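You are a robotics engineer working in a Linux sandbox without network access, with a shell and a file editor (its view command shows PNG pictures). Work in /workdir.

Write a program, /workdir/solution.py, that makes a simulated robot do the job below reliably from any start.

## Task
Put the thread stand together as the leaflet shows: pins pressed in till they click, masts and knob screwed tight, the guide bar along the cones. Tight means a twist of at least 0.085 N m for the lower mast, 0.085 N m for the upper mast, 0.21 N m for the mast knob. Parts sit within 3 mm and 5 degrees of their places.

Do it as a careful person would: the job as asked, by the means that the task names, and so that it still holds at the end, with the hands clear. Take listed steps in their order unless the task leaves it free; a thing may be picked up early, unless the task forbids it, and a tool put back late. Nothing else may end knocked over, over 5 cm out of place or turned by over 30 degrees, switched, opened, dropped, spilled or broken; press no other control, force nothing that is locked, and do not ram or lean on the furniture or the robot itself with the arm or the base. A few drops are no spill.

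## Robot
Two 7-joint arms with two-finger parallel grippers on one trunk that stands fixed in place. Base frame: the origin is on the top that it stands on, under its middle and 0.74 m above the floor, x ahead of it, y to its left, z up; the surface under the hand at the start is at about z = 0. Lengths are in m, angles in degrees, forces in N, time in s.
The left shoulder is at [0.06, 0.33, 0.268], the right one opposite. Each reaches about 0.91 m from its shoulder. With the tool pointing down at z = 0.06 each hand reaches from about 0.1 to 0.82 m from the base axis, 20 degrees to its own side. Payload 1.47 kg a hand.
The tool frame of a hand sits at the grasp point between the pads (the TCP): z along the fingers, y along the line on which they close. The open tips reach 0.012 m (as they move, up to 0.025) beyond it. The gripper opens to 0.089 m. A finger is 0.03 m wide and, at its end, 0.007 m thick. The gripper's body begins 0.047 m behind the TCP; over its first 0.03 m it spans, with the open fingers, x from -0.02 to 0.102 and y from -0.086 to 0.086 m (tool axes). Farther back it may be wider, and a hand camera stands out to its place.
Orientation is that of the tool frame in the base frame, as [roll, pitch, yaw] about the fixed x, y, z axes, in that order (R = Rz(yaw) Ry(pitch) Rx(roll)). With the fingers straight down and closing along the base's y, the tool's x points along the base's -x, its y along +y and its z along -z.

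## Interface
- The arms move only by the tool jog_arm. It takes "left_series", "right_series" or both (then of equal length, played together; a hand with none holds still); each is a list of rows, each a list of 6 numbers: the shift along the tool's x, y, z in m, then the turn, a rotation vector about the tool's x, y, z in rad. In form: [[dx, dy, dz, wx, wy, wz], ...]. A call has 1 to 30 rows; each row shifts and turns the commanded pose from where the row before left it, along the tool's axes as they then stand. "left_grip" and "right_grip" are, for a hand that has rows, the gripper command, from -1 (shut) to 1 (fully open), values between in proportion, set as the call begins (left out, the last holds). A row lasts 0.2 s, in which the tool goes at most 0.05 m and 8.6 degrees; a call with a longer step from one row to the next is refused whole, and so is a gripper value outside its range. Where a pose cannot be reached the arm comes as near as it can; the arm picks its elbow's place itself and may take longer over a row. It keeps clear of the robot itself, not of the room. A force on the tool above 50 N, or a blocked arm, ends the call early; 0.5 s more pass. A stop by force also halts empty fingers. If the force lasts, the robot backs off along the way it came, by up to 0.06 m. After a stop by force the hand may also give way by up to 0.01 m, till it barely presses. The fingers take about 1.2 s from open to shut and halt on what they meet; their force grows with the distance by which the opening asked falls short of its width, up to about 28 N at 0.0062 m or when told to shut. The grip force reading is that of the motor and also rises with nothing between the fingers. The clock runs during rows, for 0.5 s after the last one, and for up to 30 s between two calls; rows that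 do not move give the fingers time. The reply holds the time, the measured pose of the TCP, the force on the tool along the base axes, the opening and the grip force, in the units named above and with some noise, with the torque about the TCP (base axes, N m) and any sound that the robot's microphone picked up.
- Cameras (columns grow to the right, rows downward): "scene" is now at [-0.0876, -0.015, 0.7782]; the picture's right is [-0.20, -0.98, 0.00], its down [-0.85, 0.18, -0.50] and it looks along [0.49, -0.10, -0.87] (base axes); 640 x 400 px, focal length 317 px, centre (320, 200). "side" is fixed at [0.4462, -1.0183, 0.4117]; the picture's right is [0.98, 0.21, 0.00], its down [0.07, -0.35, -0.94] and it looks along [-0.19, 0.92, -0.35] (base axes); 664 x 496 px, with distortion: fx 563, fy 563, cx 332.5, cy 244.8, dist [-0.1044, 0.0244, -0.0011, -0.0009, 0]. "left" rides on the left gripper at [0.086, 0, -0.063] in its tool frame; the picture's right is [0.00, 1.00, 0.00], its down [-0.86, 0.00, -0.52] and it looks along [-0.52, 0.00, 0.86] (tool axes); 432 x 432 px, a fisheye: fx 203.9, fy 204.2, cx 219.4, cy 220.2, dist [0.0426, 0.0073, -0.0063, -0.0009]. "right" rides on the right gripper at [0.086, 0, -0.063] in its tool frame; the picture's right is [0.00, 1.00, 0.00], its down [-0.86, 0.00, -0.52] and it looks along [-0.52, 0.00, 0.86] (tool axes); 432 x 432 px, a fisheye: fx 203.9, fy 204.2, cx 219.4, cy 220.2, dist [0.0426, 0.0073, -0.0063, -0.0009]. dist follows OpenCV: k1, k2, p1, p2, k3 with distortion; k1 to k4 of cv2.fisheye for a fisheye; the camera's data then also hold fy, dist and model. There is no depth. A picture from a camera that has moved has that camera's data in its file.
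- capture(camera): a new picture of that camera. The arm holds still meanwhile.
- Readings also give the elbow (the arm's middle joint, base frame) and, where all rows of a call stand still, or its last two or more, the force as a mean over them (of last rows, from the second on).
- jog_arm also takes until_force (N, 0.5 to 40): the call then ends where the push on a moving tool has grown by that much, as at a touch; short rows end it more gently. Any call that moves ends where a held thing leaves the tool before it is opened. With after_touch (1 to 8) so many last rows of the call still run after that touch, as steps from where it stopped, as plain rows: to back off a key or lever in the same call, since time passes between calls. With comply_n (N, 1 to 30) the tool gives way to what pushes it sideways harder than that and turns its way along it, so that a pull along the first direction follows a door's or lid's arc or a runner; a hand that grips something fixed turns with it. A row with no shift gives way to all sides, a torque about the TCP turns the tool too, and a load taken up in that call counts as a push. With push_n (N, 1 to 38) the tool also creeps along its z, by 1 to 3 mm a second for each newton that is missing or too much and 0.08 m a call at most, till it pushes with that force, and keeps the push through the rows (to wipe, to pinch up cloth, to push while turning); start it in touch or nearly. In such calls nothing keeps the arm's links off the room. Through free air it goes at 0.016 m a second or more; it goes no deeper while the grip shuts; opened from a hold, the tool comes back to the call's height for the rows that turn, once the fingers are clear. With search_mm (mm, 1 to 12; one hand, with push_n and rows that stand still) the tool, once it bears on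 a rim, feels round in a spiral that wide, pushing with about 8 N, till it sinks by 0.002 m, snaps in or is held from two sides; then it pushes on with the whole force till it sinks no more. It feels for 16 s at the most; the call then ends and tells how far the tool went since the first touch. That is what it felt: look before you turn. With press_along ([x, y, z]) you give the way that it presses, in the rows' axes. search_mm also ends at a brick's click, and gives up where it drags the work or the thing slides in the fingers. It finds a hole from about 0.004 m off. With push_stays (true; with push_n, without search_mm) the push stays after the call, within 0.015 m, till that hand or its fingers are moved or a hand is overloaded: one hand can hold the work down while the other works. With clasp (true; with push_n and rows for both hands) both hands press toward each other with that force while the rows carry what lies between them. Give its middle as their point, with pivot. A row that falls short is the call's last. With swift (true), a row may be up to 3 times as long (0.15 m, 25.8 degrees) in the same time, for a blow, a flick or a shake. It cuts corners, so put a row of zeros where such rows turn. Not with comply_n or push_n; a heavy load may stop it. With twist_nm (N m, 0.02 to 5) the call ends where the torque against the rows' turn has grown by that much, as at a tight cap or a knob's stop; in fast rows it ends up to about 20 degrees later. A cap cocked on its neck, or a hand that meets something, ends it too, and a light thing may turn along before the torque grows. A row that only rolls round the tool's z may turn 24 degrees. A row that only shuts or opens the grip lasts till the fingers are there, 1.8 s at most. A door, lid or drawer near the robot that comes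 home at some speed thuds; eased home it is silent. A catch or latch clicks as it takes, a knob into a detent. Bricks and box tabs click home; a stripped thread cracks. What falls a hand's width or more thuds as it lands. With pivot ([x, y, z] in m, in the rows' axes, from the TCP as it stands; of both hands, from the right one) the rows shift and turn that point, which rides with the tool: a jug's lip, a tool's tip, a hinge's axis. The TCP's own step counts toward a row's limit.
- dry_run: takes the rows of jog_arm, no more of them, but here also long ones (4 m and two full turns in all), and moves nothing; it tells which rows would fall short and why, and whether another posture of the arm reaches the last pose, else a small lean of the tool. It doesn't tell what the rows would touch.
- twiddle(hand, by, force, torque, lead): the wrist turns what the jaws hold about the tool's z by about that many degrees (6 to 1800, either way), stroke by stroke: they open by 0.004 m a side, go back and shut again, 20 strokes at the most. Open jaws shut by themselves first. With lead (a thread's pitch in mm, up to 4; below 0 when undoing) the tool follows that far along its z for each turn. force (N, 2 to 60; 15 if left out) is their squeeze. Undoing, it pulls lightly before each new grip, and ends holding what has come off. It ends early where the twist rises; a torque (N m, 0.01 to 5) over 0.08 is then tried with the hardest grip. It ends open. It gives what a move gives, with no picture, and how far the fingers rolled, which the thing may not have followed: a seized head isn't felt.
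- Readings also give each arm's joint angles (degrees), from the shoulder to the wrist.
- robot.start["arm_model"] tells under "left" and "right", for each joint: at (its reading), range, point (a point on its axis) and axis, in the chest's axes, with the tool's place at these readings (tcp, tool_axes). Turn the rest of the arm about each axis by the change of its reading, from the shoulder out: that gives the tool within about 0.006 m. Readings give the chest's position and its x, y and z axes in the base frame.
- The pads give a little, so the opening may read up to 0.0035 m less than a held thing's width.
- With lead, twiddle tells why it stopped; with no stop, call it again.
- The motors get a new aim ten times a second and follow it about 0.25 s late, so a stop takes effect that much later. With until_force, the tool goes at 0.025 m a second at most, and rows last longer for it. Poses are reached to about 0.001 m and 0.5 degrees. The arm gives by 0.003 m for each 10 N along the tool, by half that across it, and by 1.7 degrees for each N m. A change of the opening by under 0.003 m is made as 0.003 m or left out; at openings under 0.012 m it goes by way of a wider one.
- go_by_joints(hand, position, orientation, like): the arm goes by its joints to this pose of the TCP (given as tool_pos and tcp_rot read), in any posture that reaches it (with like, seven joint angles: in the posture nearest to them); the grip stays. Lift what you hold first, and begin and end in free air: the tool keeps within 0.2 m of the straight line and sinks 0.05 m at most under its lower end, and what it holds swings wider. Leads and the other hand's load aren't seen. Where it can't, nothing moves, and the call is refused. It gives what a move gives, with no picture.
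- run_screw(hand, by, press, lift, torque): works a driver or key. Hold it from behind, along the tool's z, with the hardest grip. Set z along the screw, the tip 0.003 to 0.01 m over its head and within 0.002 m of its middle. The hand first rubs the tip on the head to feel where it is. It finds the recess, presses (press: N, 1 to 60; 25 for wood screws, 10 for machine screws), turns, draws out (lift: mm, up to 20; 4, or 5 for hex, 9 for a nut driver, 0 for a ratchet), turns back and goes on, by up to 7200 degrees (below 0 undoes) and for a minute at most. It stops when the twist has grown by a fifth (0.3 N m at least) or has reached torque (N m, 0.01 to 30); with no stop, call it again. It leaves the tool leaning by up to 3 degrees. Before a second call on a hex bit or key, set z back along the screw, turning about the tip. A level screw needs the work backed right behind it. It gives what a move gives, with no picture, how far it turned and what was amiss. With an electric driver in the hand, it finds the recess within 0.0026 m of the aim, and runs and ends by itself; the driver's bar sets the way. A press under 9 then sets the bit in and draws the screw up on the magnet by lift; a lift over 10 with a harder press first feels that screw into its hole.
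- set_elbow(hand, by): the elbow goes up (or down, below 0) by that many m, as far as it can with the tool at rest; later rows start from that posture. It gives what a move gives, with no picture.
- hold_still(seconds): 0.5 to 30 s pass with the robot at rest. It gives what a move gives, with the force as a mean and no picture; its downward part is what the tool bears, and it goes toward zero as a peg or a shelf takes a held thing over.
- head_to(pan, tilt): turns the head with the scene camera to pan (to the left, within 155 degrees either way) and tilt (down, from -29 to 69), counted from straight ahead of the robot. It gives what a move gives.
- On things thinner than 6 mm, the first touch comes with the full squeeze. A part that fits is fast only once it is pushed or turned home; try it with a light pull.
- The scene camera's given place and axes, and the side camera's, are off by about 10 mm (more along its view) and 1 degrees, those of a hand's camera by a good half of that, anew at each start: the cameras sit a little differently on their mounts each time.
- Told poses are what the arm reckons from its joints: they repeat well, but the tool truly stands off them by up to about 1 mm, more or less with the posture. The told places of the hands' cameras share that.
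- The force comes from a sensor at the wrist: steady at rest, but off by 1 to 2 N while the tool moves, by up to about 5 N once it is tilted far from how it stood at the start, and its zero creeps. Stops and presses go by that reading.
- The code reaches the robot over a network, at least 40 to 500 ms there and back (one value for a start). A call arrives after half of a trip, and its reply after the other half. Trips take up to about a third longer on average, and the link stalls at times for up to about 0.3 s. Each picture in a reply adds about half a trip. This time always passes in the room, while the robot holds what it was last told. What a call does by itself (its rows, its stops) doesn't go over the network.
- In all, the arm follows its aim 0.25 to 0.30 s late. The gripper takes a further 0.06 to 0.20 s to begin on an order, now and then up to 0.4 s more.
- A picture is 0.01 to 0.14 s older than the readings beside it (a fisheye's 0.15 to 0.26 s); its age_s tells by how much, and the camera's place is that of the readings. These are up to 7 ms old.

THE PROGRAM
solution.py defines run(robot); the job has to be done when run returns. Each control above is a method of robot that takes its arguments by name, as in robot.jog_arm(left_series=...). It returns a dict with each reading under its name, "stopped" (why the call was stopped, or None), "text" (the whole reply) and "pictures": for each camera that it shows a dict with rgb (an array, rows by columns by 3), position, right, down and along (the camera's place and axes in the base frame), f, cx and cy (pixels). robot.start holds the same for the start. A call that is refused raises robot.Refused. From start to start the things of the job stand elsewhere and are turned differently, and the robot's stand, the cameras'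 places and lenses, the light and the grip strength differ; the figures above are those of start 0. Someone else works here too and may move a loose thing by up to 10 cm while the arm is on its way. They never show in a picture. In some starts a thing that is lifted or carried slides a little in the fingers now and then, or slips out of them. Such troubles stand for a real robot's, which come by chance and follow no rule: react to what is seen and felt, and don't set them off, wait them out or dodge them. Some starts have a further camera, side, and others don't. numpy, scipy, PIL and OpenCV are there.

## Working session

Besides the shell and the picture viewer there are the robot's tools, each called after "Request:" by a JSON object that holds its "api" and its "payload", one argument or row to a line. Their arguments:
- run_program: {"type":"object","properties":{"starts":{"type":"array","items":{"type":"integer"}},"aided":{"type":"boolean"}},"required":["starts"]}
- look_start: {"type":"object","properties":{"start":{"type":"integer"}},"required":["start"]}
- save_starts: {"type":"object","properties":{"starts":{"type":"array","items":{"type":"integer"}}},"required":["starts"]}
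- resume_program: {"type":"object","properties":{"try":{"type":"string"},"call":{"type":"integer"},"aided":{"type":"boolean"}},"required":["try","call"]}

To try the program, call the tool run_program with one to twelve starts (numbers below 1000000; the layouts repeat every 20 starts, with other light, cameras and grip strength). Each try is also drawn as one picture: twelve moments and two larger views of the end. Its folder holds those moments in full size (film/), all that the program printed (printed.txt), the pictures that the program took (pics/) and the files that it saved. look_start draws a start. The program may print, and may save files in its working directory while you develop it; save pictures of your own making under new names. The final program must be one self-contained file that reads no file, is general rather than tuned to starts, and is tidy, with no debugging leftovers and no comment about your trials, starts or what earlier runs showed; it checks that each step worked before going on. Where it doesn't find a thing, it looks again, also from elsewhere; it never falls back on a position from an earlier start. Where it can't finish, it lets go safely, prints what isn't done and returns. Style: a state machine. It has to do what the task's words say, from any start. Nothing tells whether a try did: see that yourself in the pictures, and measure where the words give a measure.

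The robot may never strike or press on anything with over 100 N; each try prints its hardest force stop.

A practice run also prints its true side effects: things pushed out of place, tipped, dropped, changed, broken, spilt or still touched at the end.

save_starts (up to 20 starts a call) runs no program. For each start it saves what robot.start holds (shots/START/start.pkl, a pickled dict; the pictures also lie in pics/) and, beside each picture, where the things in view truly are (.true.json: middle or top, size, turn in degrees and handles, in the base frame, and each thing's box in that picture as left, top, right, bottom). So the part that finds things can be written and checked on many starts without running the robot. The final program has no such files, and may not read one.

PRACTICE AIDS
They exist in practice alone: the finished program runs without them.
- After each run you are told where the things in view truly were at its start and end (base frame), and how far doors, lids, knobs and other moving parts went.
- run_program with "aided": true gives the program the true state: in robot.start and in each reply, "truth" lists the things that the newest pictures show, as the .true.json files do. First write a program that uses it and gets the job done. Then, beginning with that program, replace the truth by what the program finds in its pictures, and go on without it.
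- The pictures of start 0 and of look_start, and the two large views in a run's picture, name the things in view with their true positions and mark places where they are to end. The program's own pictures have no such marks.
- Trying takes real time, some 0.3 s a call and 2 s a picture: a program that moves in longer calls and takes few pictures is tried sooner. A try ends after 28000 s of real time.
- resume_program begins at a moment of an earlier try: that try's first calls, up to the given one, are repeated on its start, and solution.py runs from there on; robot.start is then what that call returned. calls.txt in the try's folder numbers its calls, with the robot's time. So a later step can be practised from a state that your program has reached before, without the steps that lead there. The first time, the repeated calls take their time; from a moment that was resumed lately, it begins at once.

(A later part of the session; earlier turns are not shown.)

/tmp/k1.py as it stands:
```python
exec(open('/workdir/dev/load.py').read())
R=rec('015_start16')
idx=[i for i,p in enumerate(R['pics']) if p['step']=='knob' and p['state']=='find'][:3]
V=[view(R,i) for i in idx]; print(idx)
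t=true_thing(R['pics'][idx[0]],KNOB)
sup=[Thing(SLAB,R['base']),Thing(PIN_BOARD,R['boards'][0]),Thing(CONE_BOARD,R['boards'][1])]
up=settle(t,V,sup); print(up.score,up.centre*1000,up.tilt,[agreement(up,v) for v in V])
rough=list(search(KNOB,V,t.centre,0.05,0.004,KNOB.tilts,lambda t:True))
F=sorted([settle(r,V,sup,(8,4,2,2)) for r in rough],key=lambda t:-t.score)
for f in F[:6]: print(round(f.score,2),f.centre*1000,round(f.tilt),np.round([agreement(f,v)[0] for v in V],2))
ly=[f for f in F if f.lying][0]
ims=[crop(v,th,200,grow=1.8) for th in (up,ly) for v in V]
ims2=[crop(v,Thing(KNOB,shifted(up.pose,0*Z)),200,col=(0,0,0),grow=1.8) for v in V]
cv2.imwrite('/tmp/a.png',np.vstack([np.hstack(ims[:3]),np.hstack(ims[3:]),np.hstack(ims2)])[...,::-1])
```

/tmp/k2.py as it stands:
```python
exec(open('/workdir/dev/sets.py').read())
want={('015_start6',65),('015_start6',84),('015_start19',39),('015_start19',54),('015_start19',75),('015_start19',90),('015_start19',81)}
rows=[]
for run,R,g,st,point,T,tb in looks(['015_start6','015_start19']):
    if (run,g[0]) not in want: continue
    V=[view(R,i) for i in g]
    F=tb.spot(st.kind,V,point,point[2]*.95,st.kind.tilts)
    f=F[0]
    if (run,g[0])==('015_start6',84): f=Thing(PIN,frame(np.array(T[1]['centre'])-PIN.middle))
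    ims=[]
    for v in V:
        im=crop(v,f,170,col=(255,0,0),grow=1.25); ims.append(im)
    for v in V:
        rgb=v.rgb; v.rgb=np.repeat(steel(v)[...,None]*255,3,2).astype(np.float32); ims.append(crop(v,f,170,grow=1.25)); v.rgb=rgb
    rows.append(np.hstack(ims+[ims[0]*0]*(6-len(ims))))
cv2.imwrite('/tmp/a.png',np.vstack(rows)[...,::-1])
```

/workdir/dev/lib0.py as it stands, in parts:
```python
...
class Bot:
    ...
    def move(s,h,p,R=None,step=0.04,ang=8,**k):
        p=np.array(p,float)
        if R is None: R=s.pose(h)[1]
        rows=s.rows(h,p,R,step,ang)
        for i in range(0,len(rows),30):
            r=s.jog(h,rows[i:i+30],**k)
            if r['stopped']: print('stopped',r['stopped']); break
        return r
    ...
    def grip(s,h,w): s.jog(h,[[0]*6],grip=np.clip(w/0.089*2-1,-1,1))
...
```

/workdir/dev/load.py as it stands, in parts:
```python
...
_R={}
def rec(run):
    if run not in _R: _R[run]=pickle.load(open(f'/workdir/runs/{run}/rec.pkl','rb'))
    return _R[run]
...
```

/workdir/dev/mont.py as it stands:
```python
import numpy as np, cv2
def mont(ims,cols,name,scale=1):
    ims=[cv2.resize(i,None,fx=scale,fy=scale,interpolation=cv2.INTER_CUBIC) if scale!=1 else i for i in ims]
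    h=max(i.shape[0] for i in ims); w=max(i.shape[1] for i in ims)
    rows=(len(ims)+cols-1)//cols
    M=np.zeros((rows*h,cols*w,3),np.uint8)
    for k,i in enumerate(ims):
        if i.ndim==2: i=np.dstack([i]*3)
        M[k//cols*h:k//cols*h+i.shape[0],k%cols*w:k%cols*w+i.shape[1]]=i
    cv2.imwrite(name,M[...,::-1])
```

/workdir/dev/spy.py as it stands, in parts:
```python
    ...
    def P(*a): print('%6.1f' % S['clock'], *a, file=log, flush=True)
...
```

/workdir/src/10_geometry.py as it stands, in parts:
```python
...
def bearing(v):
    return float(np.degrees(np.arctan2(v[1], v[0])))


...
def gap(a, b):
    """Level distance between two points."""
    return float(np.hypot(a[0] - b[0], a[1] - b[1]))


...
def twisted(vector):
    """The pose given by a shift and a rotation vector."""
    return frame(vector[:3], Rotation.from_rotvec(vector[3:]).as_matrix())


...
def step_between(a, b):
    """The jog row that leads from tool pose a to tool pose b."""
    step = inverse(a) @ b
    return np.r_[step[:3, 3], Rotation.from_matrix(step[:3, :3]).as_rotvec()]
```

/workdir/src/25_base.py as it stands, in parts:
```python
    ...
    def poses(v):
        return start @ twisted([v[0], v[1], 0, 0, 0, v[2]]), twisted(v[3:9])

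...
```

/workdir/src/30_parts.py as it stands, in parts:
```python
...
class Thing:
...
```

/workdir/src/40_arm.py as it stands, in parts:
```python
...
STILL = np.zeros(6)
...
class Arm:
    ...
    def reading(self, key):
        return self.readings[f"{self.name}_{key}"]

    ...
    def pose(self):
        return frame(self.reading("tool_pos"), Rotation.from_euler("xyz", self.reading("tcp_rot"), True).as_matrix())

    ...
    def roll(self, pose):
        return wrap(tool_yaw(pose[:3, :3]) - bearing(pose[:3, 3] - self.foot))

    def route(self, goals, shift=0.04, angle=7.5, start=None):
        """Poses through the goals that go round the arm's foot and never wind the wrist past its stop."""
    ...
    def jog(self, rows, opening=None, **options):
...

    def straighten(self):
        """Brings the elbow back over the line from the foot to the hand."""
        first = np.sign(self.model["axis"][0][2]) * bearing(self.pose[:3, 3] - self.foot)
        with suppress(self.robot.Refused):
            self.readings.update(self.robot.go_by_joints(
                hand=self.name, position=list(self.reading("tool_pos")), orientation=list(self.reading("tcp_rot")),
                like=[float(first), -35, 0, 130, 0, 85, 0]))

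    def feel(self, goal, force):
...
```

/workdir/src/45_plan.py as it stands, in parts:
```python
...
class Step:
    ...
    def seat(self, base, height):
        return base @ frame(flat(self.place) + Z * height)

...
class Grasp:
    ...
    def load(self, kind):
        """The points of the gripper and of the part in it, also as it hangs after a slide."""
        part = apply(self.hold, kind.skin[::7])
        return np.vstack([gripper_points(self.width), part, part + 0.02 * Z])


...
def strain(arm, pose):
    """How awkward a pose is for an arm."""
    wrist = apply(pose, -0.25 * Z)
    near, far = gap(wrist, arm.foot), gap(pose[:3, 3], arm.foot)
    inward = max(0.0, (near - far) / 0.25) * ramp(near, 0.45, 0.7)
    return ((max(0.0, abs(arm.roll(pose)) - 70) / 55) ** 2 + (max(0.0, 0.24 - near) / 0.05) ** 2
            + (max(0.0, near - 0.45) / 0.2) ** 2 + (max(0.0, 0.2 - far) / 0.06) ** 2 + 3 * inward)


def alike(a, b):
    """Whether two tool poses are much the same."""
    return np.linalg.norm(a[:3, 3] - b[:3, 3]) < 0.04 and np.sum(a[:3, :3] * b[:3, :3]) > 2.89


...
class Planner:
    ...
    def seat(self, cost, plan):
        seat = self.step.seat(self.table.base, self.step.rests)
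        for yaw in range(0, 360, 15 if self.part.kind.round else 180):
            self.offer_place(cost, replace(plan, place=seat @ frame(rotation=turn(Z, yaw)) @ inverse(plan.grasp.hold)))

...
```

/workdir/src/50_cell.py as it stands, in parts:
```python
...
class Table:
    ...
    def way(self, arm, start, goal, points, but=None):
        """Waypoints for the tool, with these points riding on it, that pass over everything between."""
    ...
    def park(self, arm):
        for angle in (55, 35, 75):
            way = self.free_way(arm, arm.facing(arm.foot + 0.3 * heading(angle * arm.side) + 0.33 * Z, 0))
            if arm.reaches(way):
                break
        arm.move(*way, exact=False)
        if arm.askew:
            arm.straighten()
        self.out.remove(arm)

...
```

```bash
cd /workdir && cat dev/spy.py dev/cfg.py dev/load.py dev/sets.py dev/lg.sh dev/build.sh; cat /tmp/e1.py
```

```text
import pickle as _pk, time as _tm, traceback as _tb
_run = run
_CFG = dict(stop_after=None, survey_only=False)
try: exec(open('/workdir/dev/cfg.py').read())
except FileNotFoundError: pass
def run(robot):
    log = open('log.txt', 'w'); rec = dict(pics=[], states=[]); t0 = _tm.time(); S = dict(clock=0., truth=robot.start.get('truth'), state='')
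    def P(*a): print('%6.1f' % S['clock'], *a, file=log, flush=True)
    mm = lambda v: np.round(np.asarray(v, float) * 1000, 1).tolist()
    names = {'pin': 'cone pin', 'holder': 'cone holder', 'pincushion': 'stand pincushion', 'knob': 'mast knob'}
    def versus(th):
        nm = names.get(th.kind.name, 'quilting thread cone' if 'cone' in th.kind.name else th.kind.name)
        c = [t for t in (S['truth'] or []) if t['name'] == nm]
        s = '%s %.2f at %s tilt %.0f' % (th.kind.name, th.score, mm(th.centre), th.tilt)
        if c:
            t = min(c, key=lambda t: np.linalg.norm(th.centre - t['centre'])); s += ' ERR %s truetilt %s' % (mm(th.centre - t['centre']), t['tilt'])
        return s
    if 'arm_model' not in robot.start: robot.start['arm_model'] = _pk.load(open('/workdir/shots/0/start.pkl', 'rb'))['arm_model']
    rec['ck'] = {}; rec['start'] = {k: v for k, v in robot.start.items() if k not in ('pictures', 'truth')}; rec['joints'] = []
    _CFG.update(S=S, rec=rec)
    class Proxy:
        start = robot.start; Refused = robot.Refused
        def __getattr__(s, name):
            def call(**k):
                try: r = getattr(robot, name)(**k)
                except robot.Refused as e: P('   REFUSED', name, str(e)[:200]); S['n'] = S.get('n', 0) + 1; raise
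                S['clock'] = r.get('clock') or S['clock']; S['n'] = S.get('n', 0) + 1
                if name == 'jog_arm': rec['joints'].append((S['clock'], r['left_joint angles'], r['right_joint angles']))
                if name == 'capture':
                    S['truth'] = r.get('truth') or S['truth']; p = dict(r['pictures'][k['camera']]); arm = [a for a in job.table.arms if a.name == k['camera']]
                    p.update(cam=k['camera'], truth=r.get('truth'), state=S['state'], step=job.step and job.step.name, clock=S['clock'])
                    if arm: p.update(tool=arm[0].pose, opening=arm[0].opening, hold=job.grasp and job.grasp.hold.copy(), part=job.part and job.part.pose.copy(), base=job.table.base, loose=[(t.kind.name, t.pose) for t in job.table.loose], fitted=[(t.kind.name, t.pose) for t in job.table.fitted])
                    rec['pics'].append(p); P('   pic', len(rec['pics']) - 1, k['camera'], 'call', S['n'])
                elif name == 'dry_run':
                    if 'fall short' in r['text']: P('   dry:', r['text'][:150].replace('hand would fall short', '').replace('\n', ' '))
                else:
                    h = k.get('hand') or ('left' if 'left_series' in k else 'right'); o = {a: (b if not isinstance(b, list) else len(b)) for a, b in k.items() if a != 'hand'}
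                    if name == 'go_by_joints': P('   GBJ', rec['joints'][-1][1 if h == 'left' else 2], '->', r[h + '_joint angles'])
                    x = {a[:12]: str(b).replace('stopped in ','').replace(' hand)',')').replace('the force on the tool changed by as much as was asked','touch').split('; the comm')[0][:90] for a, b in r.items() if not (a.startswith(('left', 'right', 'chest', 'head', 'stopped in', 'stops so')) or a in ('text', 'clock', 'truth', 'pictures')) and b is not None}
                    if name != 'head_to' and (x or len(o) > 1) and (x or S['state'] not in ('survey', 'find')): P('   ', name[:3], h[0], ' '.join('%s=%s' % (a.split('_')[-1], round(b, 2)) for a, b in o.items()), '->', mm(r[h + '_tool_pos']), 'F', r[h + '_force'], 'w', r[h + '_grip_width'], 'q7', r[h + '_joint angles'][6], x or '', ('foot %.1f' % (1000 * (frame(r[h + '_tool_pos'], Rotation.from_euler('xyz', r[h + '_tcp_rot'], True).as_matrix()) @ job.grasp.hold)[2, 3])) if job.holding else '')
                return r
            return call
    job = Job(Proxy())
    def hook(name):
        f = getattr(job, name)
        def g():
            S['state'] = name; t = _tm.process_time()
            if S['clock'] > _CFG.get('limit', 1e9): return State.STOP
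            if name in ('next', 'find'):
                T = job.table; pl = lambda L: [(x.kind.name, x.pose, x.score) for x in L]
                rec['ck'][S.get('n', 0)] = dict(state=name, base=T.base, leaflet=T.leaflet.pose, boards=pl(T.boards), racks=pl(T.racks), loose=pl([x for x in T.loose if name == 'next' or x is not job.part]), done=[bool(x.part) for x in job.steps], rolled=[x.rolled for x in job.steps], cal=[(a.mount, a.tint) for a in T.arms], out=[a.name for a in T.out], last=job.last_seen, readings={k: v for k, v in T.arms[0].readings.items() if k not in ('pictures', 'truth')})
            if name in _CFG.get('before', {}): _CFG['before'][name](job, P)
            P(name.upper(), job.step.name if job.step else '', 'call', S.get('n', 0))
            try: r = f()
            except Setback as e: P('  SETBACK', e); S.setdefault('sb', []).append('%s/%s: %s' % (job.step and job.step.name, name, 'DROP' if 'left the tool' in str(e) else str(e)[-24:])); raise
            if name == 'survey':
                P('  base', mm(job.table.base[:2, 3]), round(bearing(job.table.base[:3, 0]), 2), 'boards', [(round(b.score, 2), mm(apply(inverse(job.table.base), b.centre)[:2])) for b in job.table.boards]); rec['base'] = job.table.base; rec['boards'] = [b.pose for b in job.table.boards]
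                S['truth'] = list({(t['name'], tuple(t['centre'])): t for p in rec['pics'] for t in p['truth'] or []}.values())
                for th in job.table.loose: P('  ', versus(th))
                if _CFG['survey_only']: return State.STOP
            if name == 'locate': P('  base', mm(job.table.base[:2, 3]), round(bearing(job.table.base[:3, 0]), 2))
            if name == 'find' and r is not State.STOP: P('  found', versus(job.part))
            if name == 'plan': P('  ' + ('ASIDE ' if not job.to_seat else '') + 'plan %s lean %.0f slant %.0f roll %.0f->%.0f w %.1f cost %.2f cpu %.1f' % (job.arm.name, job.grasp.lean, between(job.grasp.pose[:3, 2], -Z), job.arm.roll(job.grasp.pose), job.arm.roll(job.place), job.grasp.width * 1000, job.grasp.cost, _tm.process_time() - t))
            if name == 'next' and job.step and job.step.name == _CFG['stop_after']: return State.STOP
            return r
        setattr(job, name, g)
    for st in State:
        if st is not State.STOP: hook(st.name.lower())
    _refine = globals()['refine']
    def spy_refine(th, views, *a, **k):
        r = _refine(th, views, *a, **k)
        import sys
        if sys._getframe(1).f_code.co_name in ('bring', 'check', 'review', 'sight', 'inspect'): P('   fit:', versus(r), 'moved', mm(r.centre - th.centre))
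        return r
    globals()['refine'] = spy_refine
    try:
        if 'resume' in _CFG:
            R = _pk.load(open('/workdir/runs/%s/rec.pkl' % _CFG['resume'][0], 'rb')); c = R['ck'][_CFG['resume'][1]]; S['n'] = _CFG['resume'][1]
            robot.start['arm_model'] = R['start']['arm_model']; T = job.table = Table(job.robot); T.arms[0].readings.update(c['readings'])
            K = {k.name: k for k in (PIN, HOLDER, CUSHION, LOWER_MAST, UPPER_MAST, *CONES, BAR, KNOB, RACK, RESTS)}
            T.base = rec['base'] = c['base']; T.leaflet = Thing(EASEL, c['leaflet']); T.boards = [Thing(k, b[1]) for k, b in zip((PIN_BOARD, CONE_BOARD), c['boards'])]; rec['boards'] = [b.pose for b in T.boards]
            T.racks, T.loose = ([Thing(K[n], p, sc) for n, p, sc in c[key]] for key in ('racks', 'loose')); T.out = [a for a in T.arms if a.name in c['out']]
            for a, (m, t) in zip(T.arms, c['cal']): a.mount, a.tint = m, t
            for st, d, ro in zip(job.steps, c['done'], c['rolled']):
                st.rolled = ro
                if d: st.part = Thing(st.kind, st.seat(T.base, st.home)); T.fitted.append(st.part)
            def first():
                if c['state'] == 'next': return State.NEXT
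                job.next(); job.part = None; job.last_seen = c['last']; return State.FIND
            job.survey = first
        if 'script' in _CFG: _CFG['script'](job, P)
        else: job.run()
    except Exception: P(_tb.format_exc()); print(_tb.format_exc()[-400:])
    finally:
        rec['cal'] = {a.name: (rec.get('base'), a.mount, a.tint) for a in job.table.arms}; rec['leaflet'] = job.table.leaflet.pose
        _pk.dump(rec, open('rec.pkl', 'wb')); print('sim %.0f real %.0f cpu %.0f' % (S['clock'], _tm.time() - t0, _tm.process_time()), '; '.join(S.get('sb', [])[:8]))
def _script(job, P):
    t = job.table; rng = np.random.default_rng(int(abs(job.robot.start['left_tool_pos'][0]) * 1e4))
    job.survey(); job.reviewed = True
    names = {'pin': 'cone pin', 'holder': 'cone holder', 'pincushion': 'stand pincushion', 'knob': 'mast knob'}
    seen = []
    cap = job.robot.capture
    known = [th.centre for th in t.loose]
    order = [0, 1, 2, 13, 7, 11, 3, 4, 6, 12, 8 + int(rng.integers(3))]
    for i in order:
        for k, st in enumerate(job.steps): st.part = None if k == i else True
        try:
            state = job.next()
            if state is State.FIND and job.find() is State.STOP: continue
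            job.plan()
            if not job.to_seat: continue
            job.pick(); arm, step = job.arm, job.step
            way = t.way(arm, arm.pose, job.over_seat(step.meets + job.HOVER), arm.cargo, job.part)
            poses = arm.route(way); k = int(len(poses) * rng.uniform(.25, 1))
            try: arm.move(*poses[1:k + 1], exact=False); arm.grip(job.grasp.opening); arm.jog([STILL] * 5)
            except Setback as e: P('real drop', e)
            arm.cargo = arm.cargo[:0]; job.forget_part(); at = arm.pose[:3, 3]
            nm = names.get(step.kind.name, 'quilting thread cone' if 'cone' in step.kind.name else step.kind.name)
            _CFG['S']['state'] = 'find'
            n0 = len(_CFG['rec']['pics']); t.views_of(at, 0.26)
            T = [np.array(x['centre']) for p in _CFG['rec']['pics'][n0:] for x in p['truth'] if x['name'] == nm]
            T = [c for c in T if all(np.linalg.norm(c - o) > .006 for o in known)]
            P('DROPPED', step.name, 'from', np.round(at, 3), 'at', T[:1], 'dist', T and round(gap(T[0], at), 3))
            if T:
                known.append(T[0]); _CFG['rec']['pics'].append(dict(state='sep')); t.views_of(T[0] + rng.normal(0, .01, 3), 0.165)
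        except Setback as e:
            P('skip', e)
            if job.holding: job.let_go()
_CFG.update(script=_script)
import glob,pickle,sys,json,time
sys.path.insert(0,'/workdir/dev')
from mont import mont
for _f in sorted(glob.glob('/workdir/src/*.py')): exec(compile(open(_f).read(),_f,'exec'))
np.set_printoptions(precision=2,suppress=True,linewidth=200)
def truths(n):
    T={}
    for f in glob.glob(f'/workdir/shots/{n%20}/pics/*.true.json'):
        d=json.load(open(f)); d=d if isinstance(d,list) else d.get('things',d.get('truth',[]))
        for t in d: T[(t['name'],tuple(t['centre']))]=t
    return list(T.values())
def dots(im,px,col,scale):
    for q in px:
        if np.all(np.abs(q)<5000): cv2.circle(im,tuple(((q+.5)*scale-.5).round().astype(int).tolist()),1,col,-1)
def big(v,scale): return cv2.resize(np.clip(v.rgb,0,255).astype(np.uint8),None,fx=scale,fy=scale,interpolation=cv2.INTER_CUBIC)
def draw(im,v,th,scale,col=(255,0,0)):
    p,t,c=outline(th,v); dots(im,v.project(apply(th.pose,p)),col,scale)
    for h in facing_spots(th,v): dots(im,v.project(apply(th.pose,h[1])),(0,255,255),scale)
def crop(v,th,n=240,col=(255,0,0),grow=1.35):
    c=th.centre; look=unit(c-v.eye); side=unit(np.cross(look,Z)); up=np.cross(side,look); half=th.kind.size*grow
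    g=np.linspace(-half,half,n); G=c+g[None,:,None]*side-g[:,None,None]*up; px=v.project(G)
    im=np.clip(sample(v.rgb,px)*(0.6+0.4*sample(v.clear,px))[...,None],0,255).astype(np.uint8)
    def put(P,col):
        d=apply(th.pose,P)-v.eye; d=d/(d@look)[:,None]*np.linalg.norm(c-v.eye)
        dots(im,np.c_[d@side+half,half-d@up]/(2*half)*(n-1),col,1)
    put(outline(th,v)[0],col)
    for h in facing_spots(th,v): put(h[1],(0,255,255))
    return im
NAMES={'cone pin':[PIN],'cone holder':[HOLDER],'stand pincushion':[CUSHION],'lower mast':[LOWER_MAST],'upper mast':[UPPER_MAST],'quilting thread cone':list(CONES),'guide bar':[BAR],'mast knob':[KNOB]}
def survey_views(st,C):
    P=pickle.load(open(f'/workdir/runs/012_start{st}/pics.pkl','rb')); V=[]
    for p in P[:16]:
        v=View(p,*C[st,p['cam']][1:]); v.clear[340:]=0; v.clear[250:,:150]=0; v.clear[250:,285:]=0; V.append(v)
    return V,P
_R={}
def rec(run):
    if run not in _R: _R[run]=pickle.load(open(f'/workdir/runs/{run}/rec.pkl','rb'))
    return _R[run]
def view(R,i):
    p=R['pics'][i]; b,m,t=R['cal'][p['cam']]; v=View(p,m,t)
    for box in fingers(p['opening']) + [HOUSING[0], Box((-22, 22), (-70, 70), (-80, -50))]:
        v.blank(apply(p['tool'], box.skin(0.02)))
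    return v
def true_thing(p,kind,near=None):
    nm=[k for k,v in NAMES.items() if kind in v][0]; c=[t for t in p['truth'] if t['name']==nm]
    if not c: return None
    t=min(c,key=lambda t:np.linalg.norm(np.array(t['centre'])-near)) if near is not None else c[0]
    return Thing(kind,frame(np.array(t['centre'])-kind.middle))
# recorded three-view looks with truth
exec(open('/workdir/dev/load.py').read())
import os
KINDS={k.name:k for k in (PIN,HOLDER,CUSHION,LOWER_MAST,UPPER_MAST,*CONES,BAR,KNOB)}
class FakeRobot:
    start=pickle.load(open('/workdir/shots/0/start.pkl','rb')); Refused=Exception
def table_at(R,p,but=None):
    t=Table(FakeRobot()); t.base=p.get('base',R['base']); t.leaflet=Thing(EASEL,R['leaflet'])
    t.boards=[Thing(k,b) for k,b in zip((PIN_BOARD,CONE_BOARD),R.get('boards',[]))]
    t.loose=[Thing(KINDS[n],q) for n,q in p.get('loose',[])]; t.fitted=[Thing(KINDS[n],q) for n,q in p.get('fitted',[])]
    return t
def looks(runs):
    steps={s.name:s for s in leaflet_steps()}
    for run in runs:
        R=rec(run); G=[]
        for i,p in enumerate(R['pics']):
            if p['state']!='find' or 'tool' not in p or 'loose' not in p: continue
            if G and G[-1][-1]==i-1 and len(G[-1])<3 and gap(R['pics'][G[-1][0]]['tool'][:3,3],p['tool'][:3,3])<.07: G[-1].append(i)
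            else: G.append([i])
        for g in G:
            if len(g)<2: continue
            p=R['pics'][g[0]]; st=steps[p['step']]; point=np.mean([R['pics'][i]['tool'][:3,3] for i in g],axis=0)
            nm=[k for k,v in NAMES.items() if st.kind in v][0]
            T={tuple(t['centre']):t for i in g for t in R['pics'][i]['truth'] or [] if t['name']==nm}
            tb=table_at(R,p)
            T=[t for t in T.values() if gap(t['centre'],point)<point[2]*.95 and not any(gap(t['centre'],o.centre)<.012 for o in tb.loose+tb.fitted if o.kind.name==st.kind.name or 'cone' in nm and 'cone' in o.kind.name and nm.startswith('q'))]
            yield run,R,g,st,point,T,tb
#!/bin/bash
# lg.sh RUN FROM_PATTERN N : compact log
sed -n "/$2/,\$p" /workdir/runs/$1/log.txt | grep -v "pic \|dry:\|grip=1.0" | sed "s/, 'stops so far': '[^']*'//; s/{'stops so far': '[^']*'}//; s/series=/r/; s/ q7 [-0-9.]*//; s/  */ /g; s/'//g; s/, /,/g; s/it sank and bears again,or is held from two sides/sank/" | cut -c1-${4:-170} | head -${3:-60}
#!/bin/bash
cd /workdir
python3 - "$@" <<'P'
import glob,sys
fs=sorted(glob.glob('src/*.py'))+sys.argv[1:]
open('solution.py','w').write('\n\n\n'.join(open(f).read().strip('\n') for f in fs)+'\n')
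P
python3 -m py_compile solution.py && wc -l solution.py
exec(open('/workdir/dev/sets.py').read())
runs=sys.argv[1:]
for run,R,g,st,point,T,tb in looks(runs):
    V=[view(R,i) for i in g]; t0=time.time()
    F=tb.spot(st.kind,V,point,point[2]*.95,st.kind.tilts)
    s='%s %s %-10s h%.2f'%(run[2:].replace('_start','/'),g[0],st.kind.name,point[2])
    s+=' T:'+','.join('%d/z%d'%(t['tilt'],1000*t['centre'][2]) for t in T)
    for f in F[:3]:
        t=min(T,key=lambda t:gap(t['centre'],f.centre),default=None)
        ok=t and gap(t['centre'],f.centre)<.03
        s+=' | %.2f t%d '%(f.score,f.tilt)+(str(np.round(1000*(f.centre-t['centre'])).astype(int).tolist()).replace(' ','') if ok else 'FALSE')
    print(s,'%.0fs'%(time.time()-t0),flush=True)
```

```bash
cd /workdir && cp dev/cfg.py dev/cfg_drop.py && cp /tmp/e1.py /tmp/k1.py /tmp/k2.py dev/ 2>/dev/null; awk '$1>225 && $1<410' runs/018_start29/log.txt | grep -v "pic " | sed "s/, 'stops so far': '[^']*'//; s/{'stops so far': '[^']*'}//; s/series=/r/; s/  */ /g; s/'//g; s/, /,/g" | cut -c1-200 | grep -v " jog r" | head -70; ls runs/018_start29
```

```text
 229.8 jog l r1 grip=-0.42 -> [242.9,19.9,199.1] F [-0.3,-0.2,-0.7] w 0.0255 q7 -5.5 {heard: thud} foot 155.4
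 245.1 DROPPED right pin from [0.243 0.02 0.199] at [array([ 0.255,-0.03 ,0.026])] dist 0.051
 256.1 NEXT right pin call 149
 256.1 FIND knob call 149
 262.9 GBJ [10.9,-53.8,-39.7,128.9,-31.3,96.4,35.9] -> [-54.7,-35.2,-0.1,131.5,-0.4,83.9,0.4]
 276.9 found knob 0.81 at [281.0,-423.6,15.4] tilt 82 ERR [1.0,0.4,4.4] truetilt 0
 276.9 PLAN knob call 161
 282.5 plan right lean 76 slant 6 roll 51->56 w 29.9 cost 3.56 cpu 0.5
 282.5 PICK knob call 164
 287.9 fit: knob 0.56 at [283.1,-422.2,15.4] tilt 82 ERR [3.1,1.8,4.4] truetilt 0 moved [2.2,1.4,-0.0]
 287.9 fit: knob 0.57 at [283.2,-422.2,15.4] tilt 83 ERR [3.2,1.8,4.4] truetilt 0 moved [0.4,0.3,-0.0]
 312.4 DROPPED knob from [ 0.299 -0.333 0.207] at [array([ 0.282,-0.412,0.014])] dist 0.081
 323.6 NEXT knob call 191
 323.6 PLAN lower mast call 191
 323.6 plan right lean 0 slant 0 roll -18->-21 w 15.9 cost 0.00 cpu 0.5
 323.6 PICK lower mast call 192
 328.2 fit: lower mast 0.62 at [289.7,-167.4,67.0] tilt 0 ERR [0.7,0.6,-0.0] truetilt 0 moved [0.1,-0.3,-0.0]
 328.2 fit: lower mast 0.62 at [289.7,-167.3,67.0] tilt 0 ERR [0.7,0.7,-0.0] truetilt 0 moved [0.1,-0.1,-0.0]
 356.2 DROPPED lower mast from [0.296 0.039 0.179] at [array([0.294,0.039,0.083])] dist 0.002
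 367.2 NEXT lower mast call 219
 367.2 PLAN upper mast call 219
 371.8 plan right lean 0 slant 0 roll 62->69 w 16.0 cost 0.00 cpu 0.5
 371.8 PICK upper mast call 222
 377.7 fit: upper mast 0.82 at [308.6,-336.9,59.5] tilt 0 ERR [0.6,0.1,-0.5] truetilt 0 moved [0.4,-0.9,0.0]
 377.7 fit: upper mast 0.81 at [308.6,-336.8,59.5] tilt 0 ERR [0.6,0.2,-0.5] truetilt 0 moved [0.3,-0.6,0.0]
 405.5 DROPPED upper mast from [ 0.302 -0.15 0.232] at [array([ 0.303,-0.149,0.06 ])] dist 0.001
calls.txt
film.png
log.txt
printed.txt
solution.py
```

```bash
cd /workdir && awk '$1>354 && $1<500' runs/018_start29/log.txt | sed "s/, 'stops so far': '[^']*'//; s/{'stops so far': '[^']*'}//; s/series=/r/; s/  */ /g; s/'//g; s/, /,/g" | cut -c1-190 | grep -v "fit:" | head -60; sed -n 215,224p runs/018_start29/calls.txt | cut -c1-200
```

```text
 356.2 pic 57 right call 210
 356.2 DROPPED lower mast from [0.296 0.039 0.179] at [array([0.294,0.039,0.083])] dist 0.002
 358.4 pic 59 right call 213
 362.8 pic 60 right call 216
 367.2 pic 61 right call 219
 367.2 NEXT lower mast call 219
 367.2 PLAN upper mast call 219
 371.8 plan right lean 0 slant 0 roll 62->69 w 16.0 cost 0.00 cpu 0.5
 371.8 PICK upper mast call 222
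 377.7 jog r r20 grip=-0.24 -> [308.6,-335.7,164.4] F [0.5,0.0,0.1] w 0.0337 q7 -64.9 
 377.7 pic 62 right call 224
 383.0 jog r force=6.0 r18 -> [308.7,-337.2,72.5] F [0.4,0.1,0.1] w 0.0337 q7 -64.2 
 384.4 jog r r1 grip=-1.0 -> [308.5,-337.2,72.3] F [-0.3,0.2,0.5] w 0.0156 q7 -64.2 
 386.4 jog r force=10.0 r7 -> [308.9,-336.9,87.6] F [0.4,0.0,-0.4] w 0.0156 q7 -65.1 foot 23.1
 390.9 jog r r1 grip=-0.24 -> [302.4,-150.1,231.7] F [0.4,-0.1,0.1] w 0.0337 q7 -69.0 {heard: thud} foot 167.2
 396.7 pic 63 right call 234
 401.1 pic 64 right call 237
 405.5 pic 65 right call 240
 405.5 DROPPED upper mast from [ 0.302 -0.15 0.232] at [array([ 0.303,-0.149,0.06 ])] dist 0.001
 407.7 pic 67 right call 243
 412.1 pic 68 right call 246
 416.5 pic 69 right call 249
 416.5 NEXT upper mast call 249
 416.5 PLAN left holder call 249
 416.5 dry: right : row 6,7,8,9,10,11 (row 6: the arm would meet the other arm; short by 0.055 m and 7.0 degrees; another posture of the
 416.5 dry: right : row 6,7,8 (row 6: the arm would meet the other arm; short by 0.055 m and 7.0 degrees; no clear posture reaches the last
 416.5 dry: right : row 6,7,8,9,10,11 (row 6: the arm would meet the other arm; short by 0.041 m and 8.0 degrees; another posture of the
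 416.5 dry: right : row 6,7,8 (row 6: the arm would meet the other arm; short by 0.041 m and 8.0 degrees; no clear posture reaches the last
 416.5 dry: right : row 6,7,8,9,10,11,12 (row 6: the arm would meet the other arm; short by 0.042 m and 11.0 degrees; another posture o
 416.5 dry: right : row 6,7,8 (row 6: the arm would meet the other arm; short by 0.042 m and 11.0 degrees; no clear posture reaches the las
 416.5 dry: right : row 7,8,9,10,11,12 (row 7: the arm would meet the other arm; short by 0.028 m and 10.0 degrees; another posture of t
 416.5 dry: right : row 7,8,9 (row 7: the arm would meet the other arm; short by 0.028 m and 10.0 degrees; no clear posture reaches the las
 416.5 dry: right : row 6,7,8,9,10,11,12 (row 6: the arm would meet the other arm; short by 0.029 m and 2.0 degrees; another posture of
 416.5 dry: right : row 6,7,8 (row 6: the arm would meet the other arm; short by 0.029 m and 2.0 degrees; no clear posture reaches the last
 416.5 dry: right : row 10 (row 10: the arm would meet the other arm; short by 0.036 m and 0.0 degrees; another posture of the arm reaches th
 416.5 dry: right : row 6,7,8,9,10,11 (row 6: the arm would meet the other arm; short by 0.02 m and 5.0 degrees; another posture of the 
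 416.5 dry: right : row 6,7,8 (row 6: the arm would meet the other arm; short by 0.02 m and 5.0 degrees; another posture of the arm reaches
 416.5 dry: right : row 6,7,8,9,10,11 (row 6: the arm would meet the other arm; short by 0.037 m and 4.0 degrees; another posture of the
 416.5 dry: right : row 6,7,8 (row 6: the arm would meet the other arm; short by 0.037 m and 4.0 degrees; another posture of the arm reache
 416.5 dry: right : row 10 (row 10: the arm would meet the other arm; short by 0.036 m and 0.0 degrees; another posture of the arm reaches th
 416.5 dry: right : row 10 (row 10: the arm would meet the other arm; short by 0.036 m and 0.0 degrees; another posture of the arm reaches th
 416.5 dry: right : row 6,7,8,9,10,11 (row 6: the arm would meet the other arm; short by 0.037 m and 2.0 degrees; another posture of the
 416.5 dry: right : row 6,7,8 (row 6: the arm would meet the other arm; short by 0.037 m and 2.0 degrees; another posture of the arm reache
 416.5 dry: right : row 10,11,12,13,14,15 (row 10: the arm would meet the other arm; short by 0.036 m and 0.0 degrees; another posture o
 416.5 dry: right : row 6,7,8,9,10,11,12 (row 6: the arm would meet the robots body; short by 0.06 m and 18.0 degrees; another posture
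 416.5 dry: right : row 6,7,8 (row 6: the arm would meet the robots body; short by 0.06 m and 18.0 degrees; no clear posture reaches the l
 416.5 dry: right : row 10,11 (row 10: the arm would meet the other arm; short by 0.036 m and 0.0 degrees; another posture of the arm reache
 416.5 dry: right : row 8,9,10,11,12,13 (row 8: the arm would meet the other arm; short by 0.033 m and 14.0 degrees; another posture of 
 416.5 dry: right : row 8,9,10 (row 8: the arm would meet the other arm; short by 0.033 m and 14.0 degrees; no clear posture reaches the la
 416.5 dry: right : row 10,11,12,13,14,15,16 (row 10: the arm would meet the other arm; short by 0.036 m and 0.0 degrees; another postu
 416.5 dry: right : row 6,7,8,9,10,11 (row 6: the arm would meet the other arm; short by 0.031 m and 5.0 degrees; another posture of the
 416.5 dry: right : row 6,7,8 (row 6: the arm would meet the other arm; short by 0.031 m and 5.0 degrees; no clear posture reaches the last
 416.5 dry: right : row 10,11,12,13,14,15,16,17 (row 10: the arm would meet the other arm; short by 0.036 m and 0.0 degrees; another p
 416.5 dry: right : row 12 (row 12: the arm would meet the other arm; short by 0.035 m and 0.0 degrees; another posture of the arm reaches th
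 416.5 dry: right : row 12 (row 12: the arm would meet the other arm; short by 0.035 m and 0.0 degrees; another posture of the arm reaches th
 416.5 plan right lean 35 slant 35 roll -3->9 w 39.0 cost 1.31 cpu 2.2
 416.5 PICK left holder call 290
 426.3 jog r r15 grip=0.28 -> [171.7,188.8,92.9] F [0.3,0.4,0.0] w 0.0568 q7 -88.9 
 426.3 pic 70 right call 292
 430.4 jog r force=6.0 r11 -> [179.4,219.3,45.9] F [0.4,0.0,0.1] w 0.0568 q7 -90.8 
215 362.8 s jog_arm
216 362.9 s capture
217 363.0 s dry_run
218 367.2 s jog_arm
219 367.2 s capture
220 367.4 s dry_run
221 371.8 s jog_arm
222 372.3 s dry_run
223 377.7 s jog_arm
224 377.8 s capture
```

```bash
cd /workdir && awk '$1>430' runs/018_start29/log.txt | sed "s/, 'stops so far': '[^']*'//; s/{'stops so far': '[^']*'}//; s/series=/r/; s/  */ /g; s/'//g; s/, /,/g" | cut -c1-210 | grep -v "fit:\|pic " | awk '{k=$1 $2; if ($2=="dry:" && c[k]++>1) next; print}' | head -50; grep -n GBJ runs/018_start29/log.txt | cut -c1-170
```

```text
 430.4 jog r force=6.0 r11 -> [179.4,219.3,45.9] F [0.4,0.0,0.1] w 0.0568 q7 -90.8 
 431.9 jog r r1 grip=-1.0 -> [179.4,219.6,45.5] F [0.2,0.2,0.2] w 0.0361 q7 -90.7 
 433.9 jog r force=10.0 r7 -> [179.1,219.9,60.3] F [0.0,0.0,-0.1] w 0.0361 q7 -84.6 foot 22.4
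 436.3 jog r r1 grip=0.28 -> [179.2,219.6,120.4] F [0.0,0.1,-0.1] w 0.0563 q7 -58.0 foot 82.5
 437.9 dry: right : row 1,3,4,5,6,7 (row 1: the arm would meet the other arm; short by 0.034 m and 0.0 degrees; no clear posture reaches
 437.9 dry: right : row 1,2,3,4,5,6,7 (row 1: the arm would meet the other arm; short by 0.034 m and 0.0 degrees; no clear posture reac
 444.7 GBJ [-51.4,-22.8,136.3,127.5,77.2,5.7,-58.0] -> [132.8,24.6,-48.6,127.1,80.0,8.2,-59.2]
 448.4 dry: left : row 4,5,6 (row 4: the arm would meet the other arm; short by 0.0 m and 6.0 degrees; no clear posture reaches the last po
 452.8 dry: left : row 5,6,7 (row 5: the arm would meet the other arm; short by 0.007 m and 15.0 degrees; no clear posture reaches the last
 457.3 DROPPED left holder from [0.179 0.22 0.12 ] at [array([0.041,0.431,0.018])] dist 0.253
 472.5 NEXT left holder call 340
 472.5 PLAN middle holder call 340
 472.5 dry: left : row 16,17,18,19 (row 16: the arm would meet the other arm; short by 0.034 m and 8.0 degrees; another posture of the arm
 472.5 dry: left : row 17,18,19,20 (row 17: the arm would meet the other arm; short by 0.075 m and 18.0 degrees; another posture of the ar
 472.5 plan left lean 35 slant 35 roll 72->53 w 39.0 cost 1.31 cpu 1.4
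 472.5 PICK middle holder call 357
 481.6 jog l r23 grip=0.28 -> [230.8,369.9,94.1] F [0.6,-0.7,-0.2] w 0.0563 q7 43.6 
 481.6 SETBACK the part is not where it was
 481.6 skip the part is not where it was
 481.6 NEXT middle holder call 359
 481.6 PLAN pincushion call 359
 486.3 GBJ [1.1,-47.2,-36.1,129.5,-25.6,91.8,29.2] -> [-55.1,-34.4,0.2,131.1,-0.1,83.7,0.0]
 486.3 go_ l position=3 orientation=3 like=7 -> [233.3,576.5,329.3] F [-0.2,-0.8,-0.3] w 0.0563 q7 0.0 
 486.3 dry: left : row 8 (row 8: the arm would meet the other arm; short by 0.018 m and 0.0 degrees; another posture of the arm reaches the l
 486.3 dry: left : row 8 (row 8: the arm would meet the other arm; short by 0.018 m and 0.0 degrees; another posture of the arm reaches the l
 486.3 plan left lean 0 slant 0 roll -63->-56 w 38.5 cost 0.07 cpu 1.3
 486.3 PICK pincushion call 365
 493.4 jog l r25 grip=0.27 -> [257.4,238.3,98.7] F [2.6,7.4,4.7] w 0.0563 q7 -74.7 
 493.4 SETBACK the part is not where it was
 493.4 skip the part is not where it was
 493.4 NEXT pincushion call 367
 493.4 PLAN guide bar call 367
 493.4 dry: left : row 7 (row 7: the arm would meet the other arm; short by 0.005 m and 0.0 degrees; another posture of the arm reaches the l
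 493.4 dry: left : row 7 (row 7: the arm would meet the other arm; short by 0.005 m and 0.0 degrees; another posture of the arm reaches the l
 499.5 dry: right : row 1,11 (row 1: the arm would meet the other arm; short by 0.031 m and 0.0 degrees; another posture of the arm reaches 
 499.5 dry: right : row 1,11 (row 1: the arm would meet the other arm; short by 0.031 m and 0.0 degrees; another posture of the arm reaches 
 499.5 SETBACK there is no way to take the guide bar
 499.5 skip there is no way to take the guide bar
 499.5 NEXT guide bar call 450
 499.5 FIND yellow cone call 450
 544.5 dry: left : row 2,3,4,5,6,7 (row 2: the arm would meet the other arm; short by 0.0 m and 18.0 degrees; another posture of the arm
 544.5 dry: left : row 2,3,4,5,6,7 (row 2: the arm would meet the other arm; short by 0.009 m and 18.0 degrees; another posture of the a
 552.7 GBJ [9.7,30.0,63.4,83.0,-27.0,83.2,6.6] -> [56.9,17.6,-0.8,84.0,0.0,78.3,-10.0]
 563.7 jog r r19 grip=1.0 -> [213.3,-211.1,255.9] F [2.6,-2.1,1.9] w 0.0884 q7 -48.8 {stopped: row 3 (left): the force on the tool passed its limit at 62 N (the readings are from after } 
 563.7 SETBACK stopped in row 3 (left hand): the force on the tool passed its limit at 62 N (the readings are from after the stop) (hand on the other arm); the commanded pose is now the measured one
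 563.7 skip stopped in row 3 (left hand): the force on the tool passed its limit at 62 N (the readings are from after the stop) (hand on the other arm); the commanded pose is now the measured one
94: 262.9    GBJ [10.9, -53.8, -39.7, 128.9, -31.3, 96.4, 35.9] -> [-54.7, -35.2, -0.1, 131.5, -0.4, 83.9, 0.4]
217: 444.7    GBJ [-51.4, -22.8, 136.3, 127.5, 77.2, 5.7, -58.0] -> [132.8, 24.6, -48.6, 127.1, 80.0, 8.2, -59.2]
246: 486.3    GBJ [1.1, -47.2, -36.1, 129.5, -25.6, 91.8, 29.2] -> [-55.1, -34.4, 0.2, 131.1, -0.1, 83.7, 0.0]
477: 552.7    GBJ [9.7, 30.0, 63.4, 83.0, -27.0, 83.2, 6.6] -> [56.9, 17.6, -0.8, 84.0, 0.0, 78.3, -10.0]
```

```bash
cd /workdir && python3 - <<'E'
import re
def sub(f,a,b,n=1):
    s=open(f).read(); assert s.count(a)>=1,(f,a); open(f,'w').write(s.replace(a,b) if n==0 else s.replace(a,b,n))
# spy chunks
sub('dev/spy.py',"        _pk.dump(rec, open('rec.pkl', 'wb'));","""        rgb = [p.pop('rgb', None) for p in rec['pics']]
        for i in range(0, len(rgb), 40): _pk.dump(rgb[i:i + 40], open('rgb%02d.pkl' % (i // 40), 'wb'))
        _pk.dump(rec, open('rec.pkl', 'wb'));""")
sub('dev/load.py',"""    if run not in _R: _R[run]=pickle.load(open(f'/workdir/runs/{run}/rec.pkl','rb'))
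""","""    if run not in _R:
        _R.clear(); R=_R[run]=pickle.load(open(f'/workdir/runs/{run}/rec.pkl','rb'))
        for p,im in zip(R['pics'],[im for f in sorted(glob.glob(f'/workdir/runs/{run}/rgb*.pkl')) for im in pickle.load(open(f,'rb'))]): p['rgb']=im
""")
# crossing cost
sub('src/45_plan.py','''    return ((max(0.0, abs(arm.roll(pose)) - 70) / 55) ** 2 + (max(0.0, 0.24 - near) / 0.05) ** 2
            + (max(0.0, near - 0.45) / 0.2) ** 2 + (max(0.0, 0.2 - far) / 0.06) ** 2 + 3 * inward)''',
'''    across = min(gap(point, arm.foot * [1, -1, 1]) for point in (wrist, pose[:3, 3]))
    excesses = [(abs(arm.roll(pose)) - 70) / 55, (0.24 - near) / 0.05, (near - 0.45) / 0.2, (0.2 - far) / 0.06,
                (0.29 - across) / 0.05]
    return float(np.sum(np.maximum(excesses, 0.0) ** 2)) + 3 * inward''')
# park
sub('src/40_arm.py','''    def straighten(self):
        """Brings the elbow back over the line from the foot to the hand."""
        first = np.sign(self.model["axis"][0][2]) * bearing(self.pose[:3, 3] - self.foot)
        with suppress(self.robot.Refused):
            self.readings.update(self.robot.go_by_joints(
                hand=self.name, position=list(self.reading("tool_pos")), orientation=list(self.reading("tcp_rot")),
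                like=[float(first), -35, 0, 130, 0, 85, 0]))
''','''    def straighten(self, pose):
        """Goes by the joints to a pose in free air, with the elbow over the line from the foot to the hand."""
        first = np.sign(self.model["axis"][0][2]) * bearing(pose[:3, 3] - self.foot)
        with suppress(self.robot.Refused):
            self.readings.update(self.robot.go_by_joints(
                hand=self.name, position=pose[:3, 3].tolist(), like=[float(first), -35, 0, 130, 0, 85, 0],
                orientation=Rotation.from_matrix(pose[:3, :3]).as_euler("xyz", True).tolist()))
''')
sub('src/50_cell.py','''        if arm.askew:
            arm.straighten()
''','''        if (arm.askew or not alike(arm.pose, way[-1])) and arm.pose[2, 3] > 0.25:
            arm.straighten(way[-1])
''')
E
grep -n "def hunt" -A12 src/50_cell.py | head -5; ls runs | tail -30 | tr '\n' ' '; df -h /workdir | tail -1
```

```text
246:    def hunt(self, step, point):
247-        """Looks for a step's part at a point first, then all over the table."""
248-        spots = [apply(self.base, (x, y, 0)) for x in (-0.5, -0.25, 0.0, 0.25, 0.5) for y in (-0.15, 0.1)]
249-        for spot, height in [(point, 0.165)] + [(spot, 0.26) for spot in sorted(spots, key=lambda p: gap(p, point))]:
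250-            thing = self.study(step, spot, height)
012_start20 012_start21 012_start24 012_start28 012_start29 013_start10 013_start13 013_start3 013_start5 014_start10 014_start13 014_start16 014_start5 015_start0 015_start10 015_start13 015_start16 015_start19 015_start6 016_start10 016_start16 017_start19 018_start22 018_start25 018_start27 018_start29 018_start31 018_start32 018_start34 018_start38 /dev/vda        252G  2.0G   80G   3% /
```

```bash
cd /workdir && python3 - <<'E'
def sub(f,a,b,n=1):
    s=open(f).read(); assert s.count(a)>=1,(f,a); open(f,'w').write(s.replace(a,b) if n==0 else s.replace(a,b,n))
sub('dev/cfg_drop.py',"""            poses = arm.route(way); k = int(len(poses) * rng.uniform(.25, 1))
            try: arm.move(*poses[1:k + 1], exact=False); arm.grip(job.grasp.opening); arm.jog([STILL] * 5)
""","""            u = rng.uniform(.1, .6); mid = way[0] @ twisted(step_between(way[0], way[1]) * u)
            try: arm.move(way[0], mid, exact=False); arm.move(way[1], opening=job.grasp.opening, exact=False, rest=5)
""")
sub('dev/cfg_drop.py',"at = arm.pose[:3, 3]\n","at = (arm.pose[:3, 3] + mid[:3, 3]) / 2; t.loose.append(Thing(step.kind, step.seat(t.base, step.meets)))\n")
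sub('dev/cfg_drop.py',"        except Setback as e:\n            P('skip'","            t.loose.pop()\n        except Setback as e:\n            P('skip'")
sub('dev/cfg_drop.py',"order = [0, 1, 2, 13, 7, 11, 3, 4, 6, 12, 8 + int(rng.integers(3))]","order = [0, 1, 2, 3, 4, 6, 13, 7, 11, 12, 8 + int(rng.integers(3))]")
E
cp dev/cfg_drop.py dev/cfg.py && dev/build.sh dev/spy.py
```

```text
1875 solution.py
```

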